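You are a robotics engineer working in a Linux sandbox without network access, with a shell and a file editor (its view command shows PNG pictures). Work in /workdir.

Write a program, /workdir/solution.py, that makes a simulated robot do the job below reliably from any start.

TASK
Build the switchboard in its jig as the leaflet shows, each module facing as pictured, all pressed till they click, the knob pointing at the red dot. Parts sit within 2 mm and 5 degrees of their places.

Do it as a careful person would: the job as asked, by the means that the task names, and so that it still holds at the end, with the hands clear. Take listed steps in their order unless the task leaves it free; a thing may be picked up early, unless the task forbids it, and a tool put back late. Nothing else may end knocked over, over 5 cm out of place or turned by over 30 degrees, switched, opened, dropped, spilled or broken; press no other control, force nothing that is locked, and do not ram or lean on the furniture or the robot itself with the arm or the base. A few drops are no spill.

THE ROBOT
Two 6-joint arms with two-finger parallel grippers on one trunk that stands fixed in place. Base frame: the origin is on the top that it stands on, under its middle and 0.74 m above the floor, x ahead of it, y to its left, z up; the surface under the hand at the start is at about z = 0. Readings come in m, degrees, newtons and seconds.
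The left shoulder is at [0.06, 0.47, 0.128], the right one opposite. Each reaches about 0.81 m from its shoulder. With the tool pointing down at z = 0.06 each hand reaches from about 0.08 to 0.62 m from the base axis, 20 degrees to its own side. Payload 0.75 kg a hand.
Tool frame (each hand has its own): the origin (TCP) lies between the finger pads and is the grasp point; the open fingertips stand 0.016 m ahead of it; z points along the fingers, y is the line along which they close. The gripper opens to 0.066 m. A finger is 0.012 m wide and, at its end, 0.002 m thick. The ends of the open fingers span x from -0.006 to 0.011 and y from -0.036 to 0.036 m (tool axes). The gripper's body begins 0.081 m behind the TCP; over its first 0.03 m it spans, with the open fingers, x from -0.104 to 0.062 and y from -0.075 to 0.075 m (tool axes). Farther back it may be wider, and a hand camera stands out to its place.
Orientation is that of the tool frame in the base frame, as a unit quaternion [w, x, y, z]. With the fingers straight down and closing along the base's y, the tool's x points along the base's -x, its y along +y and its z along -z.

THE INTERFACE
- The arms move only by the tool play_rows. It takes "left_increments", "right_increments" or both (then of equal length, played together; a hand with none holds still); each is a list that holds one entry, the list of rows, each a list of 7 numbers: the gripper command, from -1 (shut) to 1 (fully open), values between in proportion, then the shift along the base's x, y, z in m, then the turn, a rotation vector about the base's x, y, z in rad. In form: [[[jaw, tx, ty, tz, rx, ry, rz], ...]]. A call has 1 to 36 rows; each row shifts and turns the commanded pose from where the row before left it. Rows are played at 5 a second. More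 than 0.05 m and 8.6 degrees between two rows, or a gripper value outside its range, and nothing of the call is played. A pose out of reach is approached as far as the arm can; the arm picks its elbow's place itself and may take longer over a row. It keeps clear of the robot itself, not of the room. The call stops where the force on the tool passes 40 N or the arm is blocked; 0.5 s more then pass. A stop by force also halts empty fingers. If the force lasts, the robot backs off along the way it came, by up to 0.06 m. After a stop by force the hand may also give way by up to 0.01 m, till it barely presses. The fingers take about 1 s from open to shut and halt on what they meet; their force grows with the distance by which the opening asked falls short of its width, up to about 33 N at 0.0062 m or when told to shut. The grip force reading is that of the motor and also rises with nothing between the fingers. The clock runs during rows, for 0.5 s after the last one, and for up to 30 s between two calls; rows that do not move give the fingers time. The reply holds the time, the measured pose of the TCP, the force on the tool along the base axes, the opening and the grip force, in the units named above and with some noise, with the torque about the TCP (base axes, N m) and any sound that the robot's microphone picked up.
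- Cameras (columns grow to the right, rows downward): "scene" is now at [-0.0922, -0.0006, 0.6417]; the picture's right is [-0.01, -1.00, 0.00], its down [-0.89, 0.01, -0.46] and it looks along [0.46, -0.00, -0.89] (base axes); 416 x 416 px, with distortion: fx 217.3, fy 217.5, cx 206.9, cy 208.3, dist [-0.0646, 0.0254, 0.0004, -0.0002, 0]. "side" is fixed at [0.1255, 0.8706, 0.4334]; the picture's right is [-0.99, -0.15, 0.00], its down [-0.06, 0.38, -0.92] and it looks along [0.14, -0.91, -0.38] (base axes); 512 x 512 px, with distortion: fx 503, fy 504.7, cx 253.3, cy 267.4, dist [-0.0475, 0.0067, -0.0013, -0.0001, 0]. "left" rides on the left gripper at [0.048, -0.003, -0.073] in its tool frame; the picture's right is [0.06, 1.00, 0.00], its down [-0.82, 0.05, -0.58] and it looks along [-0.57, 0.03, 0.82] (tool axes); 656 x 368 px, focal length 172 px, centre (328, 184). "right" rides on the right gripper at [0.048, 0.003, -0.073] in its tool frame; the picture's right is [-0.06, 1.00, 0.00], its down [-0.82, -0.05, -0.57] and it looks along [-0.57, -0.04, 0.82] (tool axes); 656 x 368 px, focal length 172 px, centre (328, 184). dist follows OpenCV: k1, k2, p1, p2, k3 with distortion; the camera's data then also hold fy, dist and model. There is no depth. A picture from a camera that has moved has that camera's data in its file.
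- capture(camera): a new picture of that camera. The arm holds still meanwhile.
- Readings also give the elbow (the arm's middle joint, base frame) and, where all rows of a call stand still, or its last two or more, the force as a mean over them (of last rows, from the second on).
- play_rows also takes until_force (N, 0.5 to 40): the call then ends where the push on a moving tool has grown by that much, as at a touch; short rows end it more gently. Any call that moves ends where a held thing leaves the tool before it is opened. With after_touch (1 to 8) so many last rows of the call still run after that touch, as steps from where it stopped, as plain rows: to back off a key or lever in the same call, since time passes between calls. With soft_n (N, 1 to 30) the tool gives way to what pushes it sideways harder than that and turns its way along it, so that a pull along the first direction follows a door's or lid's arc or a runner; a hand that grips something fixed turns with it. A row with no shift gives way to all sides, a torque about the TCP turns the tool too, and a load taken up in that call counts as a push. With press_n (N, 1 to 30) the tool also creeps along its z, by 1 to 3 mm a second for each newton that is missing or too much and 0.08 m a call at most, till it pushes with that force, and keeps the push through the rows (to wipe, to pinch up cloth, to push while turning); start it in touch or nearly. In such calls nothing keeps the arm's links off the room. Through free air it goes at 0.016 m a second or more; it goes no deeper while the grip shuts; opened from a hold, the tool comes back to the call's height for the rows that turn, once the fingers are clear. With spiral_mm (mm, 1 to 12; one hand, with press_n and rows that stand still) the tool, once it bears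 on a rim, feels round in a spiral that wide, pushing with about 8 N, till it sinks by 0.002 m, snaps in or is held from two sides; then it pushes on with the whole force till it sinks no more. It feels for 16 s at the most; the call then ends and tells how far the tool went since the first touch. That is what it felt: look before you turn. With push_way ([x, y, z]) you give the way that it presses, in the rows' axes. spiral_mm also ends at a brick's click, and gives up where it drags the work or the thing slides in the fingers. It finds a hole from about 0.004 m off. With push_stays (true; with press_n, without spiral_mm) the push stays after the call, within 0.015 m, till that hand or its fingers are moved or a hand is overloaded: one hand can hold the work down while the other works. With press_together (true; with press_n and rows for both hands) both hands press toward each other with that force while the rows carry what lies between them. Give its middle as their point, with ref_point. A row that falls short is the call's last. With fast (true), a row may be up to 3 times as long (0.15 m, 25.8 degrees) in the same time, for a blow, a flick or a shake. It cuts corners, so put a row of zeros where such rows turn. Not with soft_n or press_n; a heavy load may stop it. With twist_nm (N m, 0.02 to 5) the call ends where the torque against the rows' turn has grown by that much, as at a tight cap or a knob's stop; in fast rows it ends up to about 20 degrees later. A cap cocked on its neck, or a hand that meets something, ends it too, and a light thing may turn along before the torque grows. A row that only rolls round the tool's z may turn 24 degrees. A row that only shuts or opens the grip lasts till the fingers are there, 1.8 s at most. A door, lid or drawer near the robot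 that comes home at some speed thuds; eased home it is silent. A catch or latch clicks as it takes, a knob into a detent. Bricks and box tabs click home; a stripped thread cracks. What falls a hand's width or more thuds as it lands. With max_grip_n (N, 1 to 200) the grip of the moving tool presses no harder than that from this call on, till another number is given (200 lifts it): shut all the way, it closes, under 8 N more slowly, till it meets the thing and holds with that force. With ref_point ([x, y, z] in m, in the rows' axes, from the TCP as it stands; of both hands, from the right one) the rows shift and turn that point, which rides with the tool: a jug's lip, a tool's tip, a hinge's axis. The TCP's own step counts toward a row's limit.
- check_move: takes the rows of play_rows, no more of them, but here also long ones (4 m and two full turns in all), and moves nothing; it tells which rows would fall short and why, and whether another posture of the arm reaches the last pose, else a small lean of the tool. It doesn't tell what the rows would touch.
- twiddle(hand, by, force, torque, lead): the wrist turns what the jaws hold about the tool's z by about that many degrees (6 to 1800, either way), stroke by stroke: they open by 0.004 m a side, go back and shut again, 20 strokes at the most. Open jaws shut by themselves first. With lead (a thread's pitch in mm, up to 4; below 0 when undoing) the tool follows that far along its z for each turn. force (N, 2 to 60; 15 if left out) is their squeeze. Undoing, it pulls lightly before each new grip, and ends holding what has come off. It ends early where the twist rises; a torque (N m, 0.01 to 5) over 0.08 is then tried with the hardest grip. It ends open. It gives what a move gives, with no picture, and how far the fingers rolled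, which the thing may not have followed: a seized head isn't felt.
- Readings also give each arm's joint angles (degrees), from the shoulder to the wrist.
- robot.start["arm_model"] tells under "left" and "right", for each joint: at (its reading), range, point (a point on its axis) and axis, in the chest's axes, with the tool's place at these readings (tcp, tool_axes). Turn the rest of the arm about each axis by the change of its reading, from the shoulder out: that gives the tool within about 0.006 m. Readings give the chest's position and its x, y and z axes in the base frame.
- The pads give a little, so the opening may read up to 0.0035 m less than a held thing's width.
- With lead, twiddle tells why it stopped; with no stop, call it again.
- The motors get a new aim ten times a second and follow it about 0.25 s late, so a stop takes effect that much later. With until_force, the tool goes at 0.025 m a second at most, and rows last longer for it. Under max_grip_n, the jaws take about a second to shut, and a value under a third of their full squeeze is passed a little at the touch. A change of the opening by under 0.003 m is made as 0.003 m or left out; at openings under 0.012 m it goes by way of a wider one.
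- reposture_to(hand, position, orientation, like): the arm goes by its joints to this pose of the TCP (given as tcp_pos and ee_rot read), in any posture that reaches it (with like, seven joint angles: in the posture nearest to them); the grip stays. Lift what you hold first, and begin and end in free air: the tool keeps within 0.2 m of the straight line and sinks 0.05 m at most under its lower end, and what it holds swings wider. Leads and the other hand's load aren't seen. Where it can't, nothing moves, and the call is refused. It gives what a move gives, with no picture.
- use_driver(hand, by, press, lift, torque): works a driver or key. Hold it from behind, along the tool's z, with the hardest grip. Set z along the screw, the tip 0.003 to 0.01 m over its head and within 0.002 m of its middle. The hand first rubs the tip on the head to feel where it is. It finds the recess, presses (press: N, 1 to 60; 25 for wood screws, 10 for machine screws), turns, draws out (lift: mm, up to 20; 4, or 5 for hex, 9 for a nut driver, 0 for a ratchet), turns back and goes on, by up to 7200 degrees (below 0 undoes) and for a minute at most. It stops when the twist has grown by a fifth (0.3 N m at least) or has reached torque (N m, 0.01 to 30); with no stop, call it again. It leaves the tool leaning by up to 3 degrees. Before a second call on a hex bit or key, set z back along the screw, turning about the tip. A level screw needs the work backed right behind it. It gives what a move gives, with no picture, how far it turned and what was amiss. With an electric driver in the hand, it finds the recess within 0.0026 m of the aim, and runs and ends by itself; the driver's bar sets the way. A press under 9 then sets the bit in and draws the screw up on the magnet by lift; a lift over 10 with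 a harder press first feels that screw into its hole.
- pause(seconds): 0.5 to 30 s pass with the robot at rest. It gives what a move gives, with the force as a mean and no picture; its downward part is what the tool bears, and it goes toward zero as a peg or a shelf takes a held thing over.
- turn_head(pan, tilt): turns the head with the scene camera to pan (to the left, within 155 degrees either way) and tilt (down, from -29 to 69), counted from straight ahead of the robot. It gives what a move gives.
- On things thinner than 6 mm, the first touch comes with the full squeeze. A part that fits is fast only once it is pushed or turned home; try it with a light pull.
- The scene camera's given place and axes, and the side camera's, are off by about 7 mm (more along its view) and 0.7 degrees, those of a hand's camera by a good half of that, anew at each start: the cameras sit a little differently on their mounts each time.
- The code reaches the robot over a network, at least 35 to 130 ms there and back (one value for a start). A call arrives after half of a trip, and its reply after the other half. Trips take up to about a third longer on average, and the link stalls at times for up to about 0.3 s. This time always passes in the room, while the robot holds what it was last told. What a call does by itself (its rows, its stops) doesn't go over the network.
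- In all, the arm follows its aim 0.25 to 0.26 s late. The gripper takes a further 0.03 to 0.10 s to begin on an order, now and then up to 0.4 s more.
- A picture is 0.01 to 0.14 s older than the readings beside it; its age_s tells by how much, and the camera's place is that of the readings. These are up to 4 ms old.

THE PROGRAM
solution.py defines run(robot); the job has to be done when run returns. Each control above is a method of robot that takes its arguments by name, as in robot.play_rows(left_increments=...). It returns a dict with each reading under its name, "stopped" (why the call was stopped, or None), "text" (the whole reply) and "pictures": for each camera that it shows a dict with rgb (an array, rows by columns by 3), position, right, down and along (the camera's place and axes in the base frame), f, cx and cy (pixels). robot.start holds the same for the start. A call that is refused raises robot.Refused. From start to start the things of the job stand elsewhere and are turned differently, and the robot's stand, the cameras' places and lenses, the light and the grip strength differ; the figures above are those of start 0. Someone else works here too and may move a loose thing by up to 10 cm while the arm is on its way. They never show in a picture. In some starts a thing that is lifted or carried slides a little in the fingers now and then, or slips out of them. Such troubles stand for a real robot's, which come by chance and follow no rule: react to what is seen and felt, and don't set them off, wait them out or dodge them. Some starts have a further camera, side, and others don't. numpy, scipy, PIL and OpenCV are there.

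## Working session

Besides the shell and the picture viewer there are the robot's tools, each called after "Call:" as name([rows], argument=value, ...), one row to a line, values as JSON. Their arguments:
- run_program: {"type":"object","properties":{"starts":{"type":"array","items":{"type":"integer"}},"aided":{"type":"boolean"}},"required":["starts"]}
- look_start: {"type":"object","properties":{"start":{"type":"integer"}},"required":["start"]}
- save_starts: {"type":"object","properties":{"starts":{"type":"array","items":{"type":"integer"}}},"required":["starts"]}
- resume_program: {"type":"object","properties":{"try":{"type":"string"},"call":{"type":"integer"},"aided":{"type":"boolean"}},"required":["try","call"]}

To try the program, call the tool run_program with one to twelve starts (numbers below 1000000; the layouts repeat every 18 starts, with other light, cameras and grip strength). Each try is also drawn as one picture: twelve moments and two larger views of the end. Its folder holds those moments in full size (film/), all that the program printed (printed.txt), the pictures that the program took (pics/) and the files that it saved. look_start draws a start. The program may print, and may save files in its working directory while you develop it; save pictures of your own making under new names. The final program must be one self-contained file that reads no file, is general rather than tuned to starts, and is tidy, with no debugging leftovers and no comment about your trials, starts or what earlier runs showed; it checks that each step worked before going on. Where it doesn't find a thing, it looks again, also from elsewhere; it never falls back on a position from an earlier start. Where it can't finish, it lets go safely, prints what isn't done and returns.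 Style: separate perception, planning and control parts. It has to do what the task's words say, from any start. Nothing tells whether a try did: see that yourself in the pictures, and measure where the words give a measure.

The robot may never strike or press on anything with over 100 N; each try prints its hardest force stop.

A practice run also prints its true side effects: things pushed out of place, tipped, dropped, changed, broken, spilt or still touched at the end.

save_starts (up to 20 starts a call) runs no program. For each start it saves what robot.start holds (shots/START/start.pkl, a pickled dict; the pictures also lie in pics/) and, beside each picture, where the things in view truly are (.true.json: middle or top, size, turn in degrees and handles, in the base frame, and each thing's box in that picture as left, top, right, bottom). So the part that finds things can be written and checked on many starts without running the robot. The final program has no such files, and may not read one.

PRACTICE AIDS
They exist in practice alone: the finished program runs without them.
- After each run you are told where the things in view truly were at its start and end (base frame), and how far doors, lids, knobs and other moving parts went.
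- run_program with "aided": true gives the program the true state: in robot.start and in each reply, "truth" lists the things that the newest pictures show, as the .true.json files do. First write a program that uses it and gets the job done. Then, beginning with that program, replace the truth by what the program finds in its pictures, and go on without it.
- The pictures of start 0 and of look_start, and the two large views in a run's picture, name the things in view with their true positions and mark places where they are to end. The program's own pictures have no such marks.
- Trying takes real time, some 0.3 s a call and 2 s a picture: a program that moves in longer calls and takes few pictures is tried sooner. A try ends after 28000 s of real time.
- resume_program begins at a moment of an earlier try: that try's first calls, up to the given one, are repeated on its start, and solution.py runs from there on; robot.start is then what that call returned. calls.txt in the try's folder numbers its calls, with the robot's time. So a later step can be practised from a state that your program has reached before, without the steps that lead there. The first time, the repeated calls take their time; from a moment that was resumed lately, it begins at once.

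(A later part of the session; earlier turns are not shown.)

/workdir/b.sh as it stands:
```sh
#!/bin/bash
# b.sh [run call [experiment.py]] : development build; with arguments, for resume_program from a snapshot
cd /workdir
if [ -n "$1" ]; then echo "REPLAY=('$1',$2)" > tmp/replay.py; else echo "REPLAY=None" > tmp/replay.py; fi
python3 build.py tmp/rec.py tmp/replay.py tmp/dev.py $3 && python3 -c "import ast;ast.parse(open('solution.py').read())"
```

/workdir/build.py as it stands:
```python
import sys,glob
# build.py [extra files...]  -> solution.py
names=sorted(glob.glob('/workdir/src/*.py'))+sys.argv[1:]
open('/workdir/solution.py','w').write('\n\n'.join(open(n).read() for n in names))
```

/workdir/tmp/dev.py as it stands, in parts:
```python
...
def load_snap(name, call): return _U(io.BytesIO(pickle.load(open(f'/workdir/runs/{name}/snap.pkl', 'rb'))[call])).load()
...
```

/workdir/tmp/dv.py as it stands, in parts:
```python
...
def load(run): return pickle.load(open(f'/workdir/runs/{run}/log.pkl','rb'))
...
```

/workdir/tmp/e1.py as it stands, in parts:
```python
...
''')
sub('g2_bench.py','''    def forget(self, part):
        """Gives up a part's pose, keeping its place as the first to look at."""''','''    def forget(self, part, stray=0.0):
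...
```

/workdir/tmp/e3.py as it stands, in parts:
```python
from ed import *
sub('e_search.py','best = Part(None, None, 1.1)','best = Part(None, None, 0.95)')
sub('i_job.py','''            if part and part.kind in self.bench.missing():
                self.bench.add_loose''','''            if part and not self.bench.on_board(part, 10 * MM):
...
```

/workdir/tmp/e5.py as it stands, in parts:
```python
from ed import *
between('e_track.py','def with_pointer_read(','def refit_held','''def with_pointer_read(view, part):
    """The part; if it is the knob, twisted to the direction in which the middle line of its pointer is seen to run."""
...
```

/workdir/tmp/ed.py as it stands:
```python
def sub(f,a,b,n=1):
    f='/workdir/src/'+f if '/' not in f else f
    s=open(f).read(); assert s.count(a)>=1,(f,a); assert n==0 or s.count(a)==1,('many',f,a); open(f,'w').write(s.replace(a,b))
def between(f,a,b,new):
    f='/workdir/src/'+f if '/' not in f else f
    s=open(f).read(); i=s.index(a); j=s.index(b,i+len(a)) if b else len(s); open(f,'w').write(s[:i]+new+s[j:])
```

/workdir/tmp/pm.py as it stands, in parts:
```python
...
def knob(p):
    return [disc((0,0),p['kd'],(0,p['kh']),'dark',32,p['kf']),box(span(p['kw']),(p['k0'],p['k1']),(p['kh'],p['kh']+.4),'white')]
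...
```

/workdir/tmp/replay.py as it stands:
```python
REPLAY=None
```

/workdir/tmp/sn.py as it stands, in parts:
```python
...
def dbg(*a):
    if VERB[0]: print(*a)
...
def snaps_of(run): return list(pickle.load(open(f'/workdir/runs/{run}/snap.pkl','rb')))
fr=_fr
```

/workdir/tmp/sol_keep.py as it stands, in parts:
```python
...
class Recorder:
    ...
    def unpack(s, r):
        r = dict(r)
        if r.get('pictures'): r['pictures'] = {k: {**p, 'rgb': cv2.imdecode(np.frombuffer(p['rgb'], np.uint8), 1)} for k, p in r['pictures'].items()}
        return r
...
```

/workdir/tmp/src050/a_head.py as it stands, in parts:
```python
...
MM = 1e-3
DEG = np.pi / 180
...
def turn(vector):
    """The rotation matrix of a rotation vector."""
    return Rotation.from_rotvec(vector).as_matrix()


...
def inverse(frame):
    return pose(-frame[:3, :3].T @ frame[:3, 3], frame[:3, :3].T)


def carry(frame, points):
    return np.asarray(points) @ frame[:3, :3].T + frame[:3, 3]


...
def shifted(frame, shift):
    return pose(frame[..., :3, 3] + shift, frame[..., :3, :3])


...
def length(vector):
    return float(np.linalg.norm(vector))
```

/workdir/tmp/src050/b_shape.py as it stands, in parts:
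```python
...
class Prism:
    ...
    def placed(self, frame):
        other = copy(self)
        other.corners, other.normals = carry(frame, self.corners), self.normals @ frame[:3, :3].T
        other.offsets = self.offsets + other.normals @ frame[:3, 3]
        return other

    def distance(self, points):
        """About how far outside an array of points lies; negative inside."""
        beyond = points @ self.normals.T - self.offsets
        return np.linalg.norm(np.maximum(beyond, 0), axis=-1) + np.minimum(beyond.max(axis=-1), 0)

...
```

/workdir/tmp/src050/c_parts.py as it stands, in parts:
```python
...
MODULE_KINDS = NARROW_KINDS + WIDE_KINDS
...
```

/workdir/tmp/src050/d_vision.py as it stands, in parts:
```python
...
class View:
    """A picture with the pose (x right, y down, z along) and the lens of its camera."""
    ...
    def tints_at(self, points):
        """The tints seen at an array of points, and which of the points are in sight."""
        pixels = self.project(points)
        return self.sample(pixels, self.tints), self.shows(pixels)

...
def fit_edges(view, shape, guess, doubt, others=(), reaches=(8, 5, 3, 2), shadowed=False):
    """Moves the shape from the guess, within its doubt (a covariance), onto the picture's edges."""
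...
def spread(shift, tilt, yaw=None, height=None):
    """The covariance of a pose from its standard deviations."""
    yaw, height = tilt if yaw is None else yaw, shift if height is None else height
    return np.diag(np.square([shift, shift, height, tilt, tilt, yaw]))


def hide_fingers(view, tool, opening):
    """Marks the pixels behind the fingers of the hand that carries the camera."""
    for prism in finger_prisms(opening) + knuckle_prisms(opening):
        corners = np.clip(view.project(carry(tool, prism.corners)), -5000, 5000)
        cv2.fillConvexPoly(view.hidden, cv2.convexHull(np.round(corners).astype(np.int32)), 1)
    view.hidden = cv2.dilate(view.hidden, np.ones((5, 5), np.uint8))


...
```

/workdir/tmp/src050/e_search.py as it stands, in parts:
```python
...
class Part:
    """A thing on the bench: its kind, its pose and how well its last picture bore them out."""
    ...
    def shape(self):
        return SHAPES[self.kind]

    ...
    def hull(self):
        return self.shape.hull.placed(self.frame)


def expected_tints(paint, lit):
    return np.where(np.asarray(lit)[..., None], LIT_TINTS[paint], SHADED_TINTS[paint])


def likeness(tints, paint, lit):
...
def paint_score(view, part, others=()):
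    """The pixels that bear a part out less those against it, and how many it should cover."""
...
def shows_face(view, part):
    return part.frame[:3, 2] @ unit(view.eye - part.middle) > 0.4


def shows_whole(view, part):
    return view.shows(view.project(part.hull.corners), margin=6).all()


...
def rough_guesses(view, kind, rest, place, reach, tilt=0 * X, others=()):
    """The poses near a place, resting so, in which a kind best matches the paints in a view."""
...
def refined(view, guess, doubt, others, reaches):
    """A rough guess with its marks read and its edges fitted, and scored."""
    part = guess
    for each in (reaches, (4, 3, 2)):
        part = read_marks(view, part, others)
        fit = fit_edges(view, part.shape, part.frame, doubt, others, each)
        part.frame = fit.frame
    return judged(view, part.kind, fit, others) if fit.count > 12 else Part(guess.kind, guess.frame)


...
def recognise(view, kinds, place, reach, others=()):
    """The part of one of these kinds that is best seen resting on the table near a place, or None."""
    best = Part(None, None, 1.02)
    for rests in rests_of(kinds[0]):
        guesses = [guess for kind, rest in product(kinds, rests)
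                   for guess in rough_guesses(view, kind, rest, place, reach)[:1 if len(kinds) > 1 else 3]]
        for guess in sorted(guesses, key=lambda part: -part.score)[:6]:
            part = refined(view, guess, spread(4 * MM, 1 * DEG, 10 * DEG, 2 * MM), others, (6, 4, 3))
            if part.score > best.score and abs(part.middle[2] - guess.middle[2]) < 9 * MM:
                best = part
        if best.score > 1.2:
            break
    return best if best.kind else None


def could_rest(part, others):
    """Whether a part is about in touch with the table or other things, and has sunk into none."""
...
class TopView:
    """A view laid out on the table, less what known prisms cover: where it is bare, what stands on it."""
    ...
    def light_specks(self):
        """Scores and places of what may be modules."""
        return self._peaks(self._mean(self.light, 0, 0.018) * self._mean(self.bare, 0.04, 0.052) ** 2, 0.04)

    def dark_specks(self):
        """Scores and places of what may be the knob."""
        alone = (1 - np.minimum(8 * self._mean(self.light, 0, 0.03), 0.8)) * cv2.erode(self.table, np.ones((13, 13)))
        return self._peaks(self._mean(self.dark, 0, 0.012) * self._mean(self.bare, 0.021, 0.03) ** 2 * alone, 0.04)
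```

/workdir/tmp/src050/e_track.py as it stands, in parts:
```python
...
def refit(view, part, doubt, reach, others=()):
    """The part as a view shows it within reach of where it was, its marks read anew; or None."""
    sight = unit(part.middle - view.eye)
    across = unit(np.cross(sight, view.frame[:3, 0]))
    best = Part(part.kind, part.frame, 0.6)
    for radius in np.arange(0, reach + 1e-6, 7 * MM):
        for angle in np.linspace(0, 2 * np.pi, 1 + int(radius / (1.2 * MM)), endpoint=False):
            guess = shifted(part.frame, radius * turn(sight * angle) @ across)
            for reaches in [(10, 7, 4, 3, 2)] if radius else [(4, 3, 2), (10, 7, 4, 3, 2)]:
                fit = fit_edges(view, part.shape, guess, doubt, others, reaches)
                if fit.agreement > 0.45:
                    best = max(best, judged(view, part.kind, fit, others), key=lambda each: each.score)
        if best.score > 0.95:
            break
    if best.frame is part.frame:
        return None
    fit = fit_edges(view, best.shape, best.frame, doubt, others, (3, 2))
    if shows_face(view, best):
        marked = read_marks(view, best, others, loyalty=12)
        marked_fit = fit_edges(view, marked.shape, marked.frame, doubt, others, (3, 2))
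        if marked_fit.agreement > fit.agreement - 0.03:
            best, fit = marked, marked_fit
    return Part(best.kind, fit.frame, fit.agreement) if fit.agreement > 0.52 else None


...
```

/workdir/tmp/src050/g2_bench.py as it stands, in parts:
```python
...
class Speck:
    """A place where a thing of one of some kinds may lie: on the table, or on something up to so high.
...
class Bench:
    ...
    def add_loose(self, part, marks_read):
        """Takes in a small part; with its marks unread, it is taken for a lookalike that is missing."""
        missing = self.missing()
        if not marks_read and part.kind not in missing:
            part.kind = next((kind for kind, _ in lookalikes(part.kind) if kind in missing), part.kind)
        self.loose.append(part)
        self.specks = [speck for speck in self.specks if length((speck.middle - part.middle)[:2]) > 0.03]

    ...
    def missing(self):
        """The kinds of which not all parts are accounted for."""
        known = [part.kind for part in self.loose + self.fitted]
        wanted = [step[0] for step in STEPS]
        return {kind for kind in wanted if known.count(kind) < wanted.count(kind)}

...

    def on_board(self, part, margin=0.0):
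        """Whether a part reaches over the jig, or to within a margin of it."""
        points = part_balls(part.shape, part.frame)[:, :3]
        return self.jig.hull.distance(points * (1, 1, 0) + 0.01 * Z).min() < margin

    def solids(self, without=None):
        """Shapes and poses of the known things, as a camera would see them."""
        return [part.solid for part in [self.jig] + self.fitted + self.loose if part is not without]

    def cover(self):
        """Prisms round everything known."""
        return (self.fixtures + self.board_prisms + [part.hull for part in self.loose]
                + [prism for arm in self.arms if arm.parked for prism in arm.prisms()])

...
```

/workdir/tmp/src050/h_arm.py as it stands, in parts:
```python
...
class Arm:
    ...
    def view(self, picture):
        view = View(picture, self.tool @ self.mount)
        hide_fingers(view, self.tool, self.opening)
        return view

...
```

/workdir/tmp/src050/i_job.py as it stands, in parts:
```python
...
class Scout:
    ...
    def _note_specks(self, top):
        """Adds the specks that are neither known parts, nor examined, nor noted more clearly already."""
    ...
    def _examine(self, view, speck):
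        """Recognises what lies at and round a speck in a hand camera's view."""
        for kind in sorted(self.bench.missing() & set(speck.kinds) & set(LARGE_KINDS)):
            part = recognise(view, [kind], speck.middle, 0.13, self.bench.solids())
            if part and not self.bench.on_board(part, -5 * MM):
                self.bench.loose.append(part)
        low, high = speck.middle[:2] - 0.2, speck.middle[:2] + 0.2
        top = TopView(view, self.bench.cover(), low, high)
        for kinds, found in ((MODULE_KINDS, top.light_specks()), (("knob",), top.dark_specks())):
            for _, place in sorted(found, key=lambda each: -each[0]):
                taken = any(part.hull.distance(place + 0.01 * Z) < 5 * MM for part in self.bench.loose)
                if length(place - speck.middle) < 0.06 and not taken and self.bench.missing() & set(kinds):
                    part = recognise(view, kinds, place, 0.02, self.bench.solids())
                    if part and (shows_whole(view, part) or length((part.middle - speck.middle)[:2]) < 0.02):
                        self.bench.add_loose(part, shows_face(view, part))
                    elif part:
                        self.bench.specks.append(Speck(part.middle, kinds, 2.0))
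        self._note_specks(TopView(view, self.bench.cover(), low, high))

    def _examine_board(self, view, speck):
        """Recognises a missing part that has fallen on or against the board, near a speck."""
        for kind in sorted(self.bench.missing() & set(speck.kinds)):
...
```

```bash
cd /workdir/tmp; python3 - <<'E'
from ed import *
sub('e_search.py','''        return self.shape.hull.placed(self.frame)

''','''        return self.shape.hull.placed(self.frame)

    def fit(self, view, doubt, others, reaches):
        """Fits the part's edges to a view. The knob is no darker than the table is in the hand's shadow."""
        return fit_edges(view, self.shape, self.frame, doubt, others, reaches, shadowed=self.kind == "knob")

''')
sub('e_search.py','fit = fit_edges(view, part.shape, part.frame, doubt, others, each)','fit = part.fit(view, doubt, others, each)')
sub('e_track.py','''            guess = shifted(part.frame, radius * turn(sight * angle) @ across)
''','''            guess = Part(part.kind, shifted(part.frame, radius * turn(sight * angle) @ across))
''')
sub('e_track.py','fit = fit_edges(view, part.shape, guess, doubt, others, reaches)','fit = guess.fit(view, doubt, others, reaches)')
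sub('e_track.py','fit = fit_edges(view, best.shape, best.frame, doubt, others, (3, 2))','fit = best.fit(view, doubt, others, (3, 2))')
sub('e_track.py','marked_fit = fit_edges(view, marked.shape, marked.frame, doubt, others, (3, 2))','marked_fit = marked.fit(view, doubt, others, (3, 2))')
between('i_job.py','''        for kinds, found in ((MODULE_KINDS, top.light''','''        self._note_specks(TopView(view, self.bench.cover(), low, high))''','''        for kinds, found in ((MODULE_KINDS, top.light_specks()), (("knob",), top.dark_specks())):
            for _, place in sorted(found, key=lambda each: -each[0]):
                near = length(place - speck.middle) < 0.06
                if not near or self.bench.is_taken(place + 0.01 * Z) or not self.bench.missing() & set(kinds):
                    continue
                part = recognise(view, kinds, place, 0.02, self.bench.solids())
                if part is None or self.bench.is_taken(part.middle):
                    continue
                if shows_whole(view, part) or length((part.middle - speck.middle)[:2]) < 0.02:
                    self.bench.add_loose(part, shows_face(view, part))
                else:
                    self.bench.specks.append(Speck(part.middle, kinds, 2.0))
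''')
sub('g2_bench.py','''    def on_board(self, part, margin=0.0):''','''    def is_taken(self, point):
        """Whether a known loose part fills the room round a point."""
        return any(part.hull.distance(point) < 5 * MM for part in self.loose)

    def on_board(self, part, margin=0.0):''')
E
cat > k6.py <<'E'
import sys,re; sys.path.insert(0,'/workdir/tmp')
import k1
from sn import *
for run in sorted(r.split('/')[-1] for p in sys.argv[1:] for r in glob.glob(f'/workdir/runs/{p}_*')):
    L=open(f'/workdir/runs/{run}/dbg.txt').read().splitlines(); todo=[]; ex=None
    for l in L:
        m=re.match(r'#(\d+) \S+ examine (\w+)',l)
        if m: ex=(int(m[1]),m[2])
        m=re.match(r'#(\d+) \S+ +recognise \[ *(\S+) +(\S+) *\] -> (None|knob.*)',l)
        if m and ex and int(m[1])==ex[0]: todo.append((ex[0],np.array([float(m[2]),float(m[3]),0]),m[4]))
    n=-1; caps={}; frames={}
    for e in k1.load(run):
        if e[0]!='note':
            n+=1
            if e[0]=='capture': caps[n]=e
        elif e[2][0]=='fit': frames[n]=e[2][1]
    S=snaps_of(run)
    for n,place,res in todo:
        job=load_snap(run,max([s for s in S if s<=n] or [min(S)]))
        side,pic=list(k1.unpack(caps[n][2])['pictures'].items())[0]; arm=job.bench.arms[side=='right']
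        v=View(pic,frames[n]); hide_fingers(v,frames[n]@inverse(arm.mount),.066)
        job.bench.loose=[p for p in job.bench.loose if p.kind!='knob']
        r=recognise(v,('knob',),place,.02,job.bench.solids())
        if r or res!='None': print(run,n,res,'=>',r and f'{r.score:.2f} {fr(r.frame)} taken={job.bench.is_taken(r.middle)}')
E
python3 k6.py 050 046
```

```text
046_start149 35 None => 1.32 (0.309,-0.093,0.002) upright y-92 taken=False
046_start149 35 knob 1.32 (0.309,-0.093,0.001) upright y-91 => 1.32 (0.309,-0.093,0.002) upright y-92 taken=False
046_start150 37 knob 1.32 (0.376,-0.186,0.001) upright y108 => 1.31 (0.376,-0.186,0.001) upright y108 taken=False
046_start151 50 None => 1.34 (0.389,-0.207,0.001) upright y84 taken=False
046_start151 50 knob 1.34 (0.389,-0.207,0.001) upright y84 => 1.34 (0.389,-0.207,0.001) upright y84 taken=False
046_start152 43 knob 1.29 (0.416,-0.287,0.001) upright y-133 => 1.29 (0.416,-0.287,0.001) upright y-133 taken=False
046_start153 37 knob 1.25 (0.414,-0.176,0.001) upright y68 => 1.24 (0.414,-0.176,0.001) upright y69 taken=False
046_start154 39 knob 1.32 (0.500,-0.247,0.001) upright y142 => 1.32 (0.500,-0.247,0.001) upright y142 taken=False
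046_start155 35 knob 1.32 (0.411,0.015,0.001) upright y-168 => 1.31 (0.411,0.015,0.001) upright y-168 taken=False
046_start156 35 None => 1.31 (0.447,-0.010,0.002) upright y177 taken=False
046_start156 35 knob 1.31 (0.447,-0.010,0.002) upright y177 => 1.31 (0.447,-0.010,0.002) upright y177 taken=False
046_start156 348 knob 1.26 (0.404,-0.057,-0.000) upright y-175 => 1.06 (0.403,-0.055,-0.004) upright y-174 taken=False
046_start156 350 knob 1.04 (0.403,-0.057,-0.001) upright y-175 => 1.11 (0.403,-0.056,0.010) face down y47 taken=False
046_start157 39 knob 1.24 (0.473,-0.364,0.002) upright y-21 => 1.23 (0.473,-0.364,0.002) upright y-21 taken=False
046_start158 42 None => 1.28 (0.051,0.297,0.001) upright y-59 taken=False
046_start158 42 knob 1.30 (0.051,0.297,0.001) upright y-59 => 1.28 (0.051,0.297,0.001) upright y-59 taken=False
046_start159 35 knob 1.31 (0.433,-0.187,0.001) upright y166 => 1.30 (0.433,-0.187,0.001) upright y166 taken=False
046_start160 41 knob 1.28 (0.364,-0.035,0.001) upright y-162 => 1.27 (0.364,-0.035,0.001) upright y-162 taken=False
050_start161 37 knob 1.18 (0.262,-0.125,0.014) face down y29 => 1.32 (0.262,-0.125,-0.000) upright y77 taken=True
050_start161 351 knob 1.30 (0.339,-0.131,0.001) upright y-176 => 1.31 (0.339,-0.131,0.002) upright y-175 taken=False
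050_start162 39 knob 1.30 (0.411,-0.280,0.001) upright y-153 => 1.29 (0.411,-0.280,0.001) upright y-153 taken=False
050_start163 39 knob 1.29 (0.411,-0.178,0.002) upright y56 => 1.29 (0.411,-0.178,0.002) upright y57 taken=False
050_start164 33 knob 1.30 (0.371,0.075,0.001) upright y76 => 1.32 (0.371,0.075,0.001) upright y76 taken=False
050_start164 470 knob 1.28 (0.370,0.075,-0.000) upright y76 => 1.28 (0.370,0.075,-0.000) upright y77 taken=False
050_start165 35 knob 1.30 (0.439,-0.191,0.001) upright y60 => 1.30 (0.439,-0.191,0.001) upright y61 taken=False
050_start166 37 knob 1.32 (0.452,-0.165,0.001) upright y-163 => 1.30 (0.452,-0.165,0.001) upright y-164 taken=False
050_start167 35 None => 1.25 (0.308,-0.077,0.002) upright y-90 taken=False
050_start167 35 knob 1.25 (0.308,-0.077,0.001) upright y-89 => 1.26 (0.308,-0.077,0.001) upright y-95 taken=False
050_start168 37 knob 1.33 (0.400,-0.173,0.001) upright y110 => 1.33 (0.400,-0.173,0.001) upright y109 taken=False
050_start169 35 knob 1.39 (0.189,-0.054,-0.001) upright y-85 => None
050_start169 446 knob 1.32 (0.392,-0.189,0.001) upright y84 => 1.32 (0.392,-0.189,0.001) upright y84 taken=False
050_start170 43 knob 1.26 (0.420,-0.283,0.002) upright y-133 => 1.26 (0.420,-0.283,0.002) upright y-128 taken=False
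050_start171 37 knob 1.23 (0.411,-0.177,0.001) upright y66 => 1.22 (0.411,-0.177,0.001) upright y66 taken=False
050_start172 39 knob 1.32 (0.481,-0.256,0.001) upright y143 => 1.32 (0.481,-0.256,0.001) upright y143 taken=False
```

```bash
cd /workdir/tmp; python3 - <<'E'
from ed import *
between('e_search.py','''    def fit(self, view, doubt, others, reaches):''','''def expected_tints''','''    def fit(self, view, doubt, others, reaches):
        """Fits the part's edges to a view. In the hand's shadow, the table can be as dark as the knob."""
        fit = fit_edges(view, self.shape, self.frame, doubt, others, reaches)
        if self.kind == "knob" and fit.agreement < 0.75:
            in_shadow = fit_edges(view, self.shape, self.frame, doubt, others, reaches, shadowed=True)
            return in_shadow if in_shadow.agreement > fit.agreement else fit
        return fit


''')
E
python3 k6.py 050 046 | grep -v "None =>" | awk '{a=$4; b=$(NF-4); if ($0 ~ /face down|taken=True|None|046_start156|start164|start167|start170/) print}'; grep -A12 "#345" ../runs/046_start156/dbg.txt | cut -c1-160;  python3 ov.py 046_start156 345,348,350,352 2
```

```text
046_start156 35 knob 1.31 (0.447,-0.010,0.002) upright y177 => 1.31 (0.447,-0.010,0.002) upright y177 taken=False
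046_start156 348 knob 1.26 (0.404,-0.057,-0.000) upright y-175 => 1.26 (0.404,-0.057,-0.000) upright y-175 taken=False
046_start156 350 knob 1.04 (0.403,-0.057,-0.001) upright y-175 => 1.11 (0.403,-0.056,0.010) face down y47 taken=False
050_start161 37 knob 1.18 (0.262,-0.125,0.014) face down y29 => 1.18 (0.262,-0.125,0.014) face down y29 taken=True
050_start164 33 knob 1.30 (0.371,0.075,0.001) upright y76 => 1.30 (0.371,0.075,0.001) upright y76 taken=False
050_start164 470 knob 1.28 (0.370,0.075,-0.000) upright y76 => 1.28 (0.370,0.075,-0.000) upright y76 taken=False
050_start167 35 knob 1.25 (0.308,-0.077,0.001) upright y-89 => 1.25 (0.308,-0.077,0.001) upright y-89 taken=False
050_start169 35 knob 1.39 (0.189,-0.054,-0.001) upright y-85 => 1.39 (0.190,-0.054,0.000) upright y-76 taken=True
050_start170 43 knob 1.26 (0.420,-0.283,0.002) upright y-133 => 1.26 (0.420,-0.283,0.002) upright y-133 taken=False
#345 556s    refit knob -> None
#345 556s !!! MISHAP <run_path>.Mishap: the knob is not where it was ['_persist', '_fit', '_move', '_fetch', 'pick', 'track']
#348 561s examine knob [ 0.428 -0.03 ] 2.0
#348 561s    recognise [ 0.414 -0.044] -> knob 1.26 (0.404,-0.057,-0.000) upright y-175
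#350 565s examine knob [ 0.404 -0.057] 2.0
#350 565s    recognise [ 0.402 -0.056] -> knob 1.04 (0.403,-0.057,-0.001) upright y-175
#350 565s PICK right knob (0.403,-0.057,-0.001) upright y-175 lean 2 w25 
#352 573s    refit knob -> knob 0.97 [ 1.3 -0.7  0.8  1.4  0.5 -0.2]
#354 575s    refit knob -> knob 0.98 [ 0.1  0.1 -0.   2.4  1.   0. ]
#356 578s   jaw 0 -> 23.5
#358 580s    held knob -> 0.99 slip [ 0.1 -0.1  0.  -0.5  0.5 -0.6]
#358 580s SEAT right knob
#360 585s    held knob -> 0.98 slip [-0.  -0.   0.  -0.3  0.5 -0.6]
#360 585s    sight board [ 0.2 -0.2 -0.2  0.3 -0.3  0. ] part in board [21.5  0.3 84.5 -0.5 -0.5  0.7]
```

View /workdir/tmp/a.png

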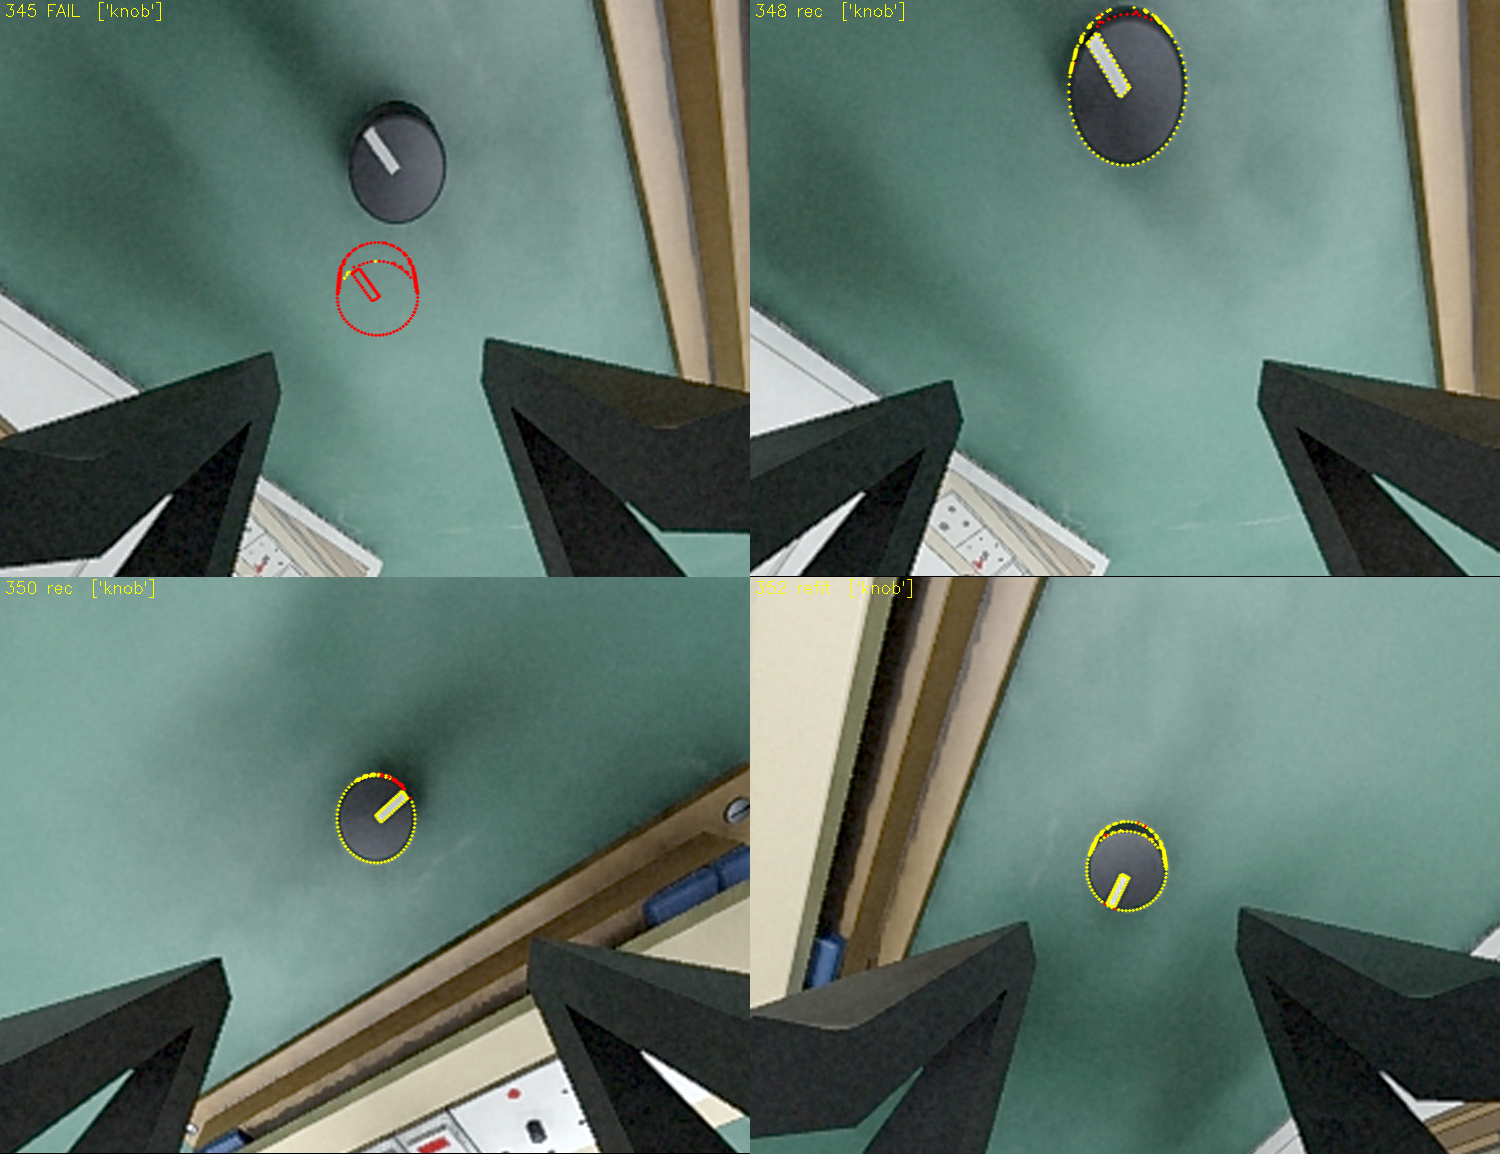

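```bash
cd /workdir/tmp; python3 - <<'E'
from ed import *
sub('e_search.py','''        if best.score > 1.2:
            break
    return best if best.kind else None


def could_rest''','''        if best.score > 1.2 or best.kind == "knob":
            break
    return best if best.kind else None


def could_rest''')
E
cat > k7.py <<'E'
import sys,re; sys.path.insert(0,'/workdir/tmp')
import k1
from sn import *
for run,n,place in (('050_start164',451,(.373,.074,0)),('046_start156',350,(.402,-.056,0)),('050_start164',470,(.368,.072,0))):
    i=-1
    for e in k1.load(run):
        if e[0]!='note':
            i+=1
            if i==n: cap=e
        elif e[2][0]=='fit' and i==n: frm=e[2][1]
    job=load_snap(run,max(s for s in snaps_of(run) if s<=n)); job.bench.loose=[]
    side,pic=list(k1.unpack(cap[2])['pictures'].items())[0]; arm=job.bench.arms[side=='right']
    v=View(pic,frm); hide_fingers(v,frm@inverse(arm.mount),.066)
    for g in rough_guesses(v,'knob','upright',np.array(place),.02)[:3]:
        p=refined(v,g,spread(4 * MM, 1 * DEG, 10 * DEG, 2 * MM),job.bench.solids(),(6,4,3))
        vo,ar=paint_score(v,p,job.bench.solids()); print(run,n,fr(g.frame),fr(p.frame),round(p.score,2),round(vo/ar,2), v.tints_at(carry(p.frame,[[.006,-.003,.0135],[-.006,-.003,.0135]]))[0].round(2).tolist())
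E
python3 k7.py
cat > k8.py <<'E'
import sys; sys.path.insert(0,'/workdir/tmp')
from sn import *
rows=[]
for run,n,pic,frm,tool,w,f in pickle.load(open('/workdir/tmp/knobs.pkl','rb')):
    v=View(pic,frm); hide_fingers(v,tool,w); d=spread(7*MM,1.5*DEG,6*DEG,5*MM)
    r=refit(v,Part('knob',f),d,7*MM); p=Part('knob',r.frame if r else f); vo,ar=paint_score(v,p)
    t=np.median(v.tints_at(carry(p.frame,[[.006,-.003,.0135],[-.006,-.003,.0135],[0,-.007,.0135],[.007,.003,.0135],[-.007,.003,.0135]]))[0],axis=0)
    rows.append((r.score if r else 0,run,n,round(vo/max(ar,1),2),t.round(2)))
rows.sort(key=lambda r:r[0])
for r in rows[:14]: print(round(r[0],2),*r[1:])
rows=[r for r in rows if r[0]]; rows.sort(key=lambda r:r[3]); print()
for r in rows[:14]: print(round(r[0],2),*r[1:])
print(np.percentile([r[4] for r in rows],[2,10,50,90,98],axis=0))
E
python3 k8.py
```

```text
050_start164 451 (0.369,0.076,0.000) upright y75 (0.370,0.076,-0.001) upright y76 0.92 0.74 [[0.3199999928474426, 0.1599999964237213, -0.28999999165534973], [0.3799999952316284, 0.18000000715255737, -0.41999998688697815]]
050_start164 451 (0.369,0.075,0.000) upright y60 (0.370,0.076,-0.001) upright y76 0.93 0.74 [[0.3199999928474426, 0.1599999964237213, -0.28999999165534973], [0.3799999952316284, 0.18000000715255737, -0.41999998688697815]]
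050_start164 451 (0.369,0.076,0.000) upright y90 (0.370,0.077,-0.002) upright y79 0.92 0.74 [[0.33000001311302185, 0.15000000596046448, -0.27000001072883606], [0.3700000047683716, 0.18000000715255737, -0.4300000071525574]]
046_start156 350 (0.403,-0.057,0.000) upright y180 (0.403,-0.057,-0.001) upright y-175 1.04 0.85 [[0.36000001430511475, 0.2199999988079071, -0.25], [0.33000001311302185, 0.20000000298023224, -0.6000000238418579]]
046_start156 350 (0.402,-0.057,0.000) upright y-165 (0.403,-0.057,-0.001) upright y-175 1.03 0.85 [[0.36000001430511475, 0.2199999988079071, -0.25], [0.33000001311302185, 0.20000000298023224, -0.6000000238418579]]
046_start156 350 (0.402,-0.057,0.000) upright y-150 (0.403,-0.057,-0.001) upright y-175 1.04 0.85 [[0.36000001430511475, 0.2199999988079071, -0.25], [0.33000001311302185, 0.20000000298023224, -0.6000000238418579]]
050_start164 470 (0.370,0.074,0.000) upright y75 (0.370,0.075,-0.000) upright y76 1.28 0.73 [[0.36000001430511475, 0.20000000298023224, -0.6700000166893005], [0.36000001430511475, 0.20000000298023224, -0.6200000047683716]]
050_start164 470 (0.370,0.074,0.000) upright y60 (0.370,0.075,-0.000) upright y76 1.28 0.73 [[0.36000001430511475, 0.20000000298023224, -0.6700000166893005], [0.3499999940395355, 0.20000000298023224, -0.6200000047683716]]
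050_start164 470 (0.370,0.076,0.000) upright y90 (0.370,0.075,-0.000) upright y77 1.28 0.73 [[0.36000001430511475, 0.20000000298023224, -0.6700000166893005], [0.36000001430511475, 0.20000000298023224, -0.6200000047683716]]
0 046_start156 345 0.3 [0.11 0.04 0.04]
0 050_start169 35 0.62 [0.35 0.17 0.03]
0 050_start169 441 -0.66 [-0.09 -0.07 -0.05]
0.65 037_start129 420 0.71 [ 0.32  0.15 -0.62]
0.66 050_start161 37 0.74 [ 0.38  0.21 -0.2 ]
0.66 046_start150 383 0.6 [ 0.36  0.18 -1.21]
0.68 046_start149 393 0.77 [ 0.33  0.18 -0.4 ]
0.7 039_start146 412 0.83 [ 0.37  0.17 -0.87]
0.71 050_start164 448 0.71 [ 0.36  0.16 -0.91]
0.72 050_start168 366 0.65 [ 0.37  0.13 -1.16]
0.73 050_start164 475 0.71 [ 0.31  0.14 -0.75]
0.73 050_start170 372 0.79 [0.49 0.24 0.05]
0.75 050_start164 446 0.75 [ 0.32  0.18 -0.48]
0.75 037_start136 395 0.84 [ 0.45  0.21 -0.64]

0.87 046_start149 378 0.34 [ 0.37  0.2  -0.14]
0.79 046_start149 380 0.56 [ 0.38  0.21 -0.23]
0.86 037_start130 359 0.56 [ 0.46  0.16 -1.07]
0.66 046_start150 383 0.6 [ 0.36  0.18 -1.21]
0.89 037_start130 357 0.6 [ 0.48  0.22 -0.69]
0.93 046_start155 354 0.6 [ 0.42  0.16 -0.9 ]
0.99 039_start143 347 0.6 [ 0.35  0.18 -0.25]
0.76 039_start138 323 0.61 [ 0.45  0.22 -0.9 ]
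0.86 037_start128 397 0.61 [ 0.32  0.13 -0.84]
0.93 050_start169 450 0.62 [ 0.46  0.21 -0.82]
0.85 039_start138 321 0.63 [ 0.43  0.19 -0.54]
0.95 037_start125 349 0.64 [ 0.36  0.19 -0.23]
0.95 046_start151 543 0.64 [ 0.47  0.17 -0.71]
0.98 039_start148 375 0.64 [ 0.4   0.16 -0.83]
[[ 0.302  0.15  -0.908]
 [ 0.32   0.17  -0.684]
 [ 0.38   0.2   -0.25 ]
 [ 0.468  0.23  -0.05 ]
 [ 0.49   0.24   0.075]]
```

```bash
cd /workdir; ./b.sh; awk 'length>120 {print FILENAME":"FNR": "length}' src/*.py
```

```text
(no output)
```

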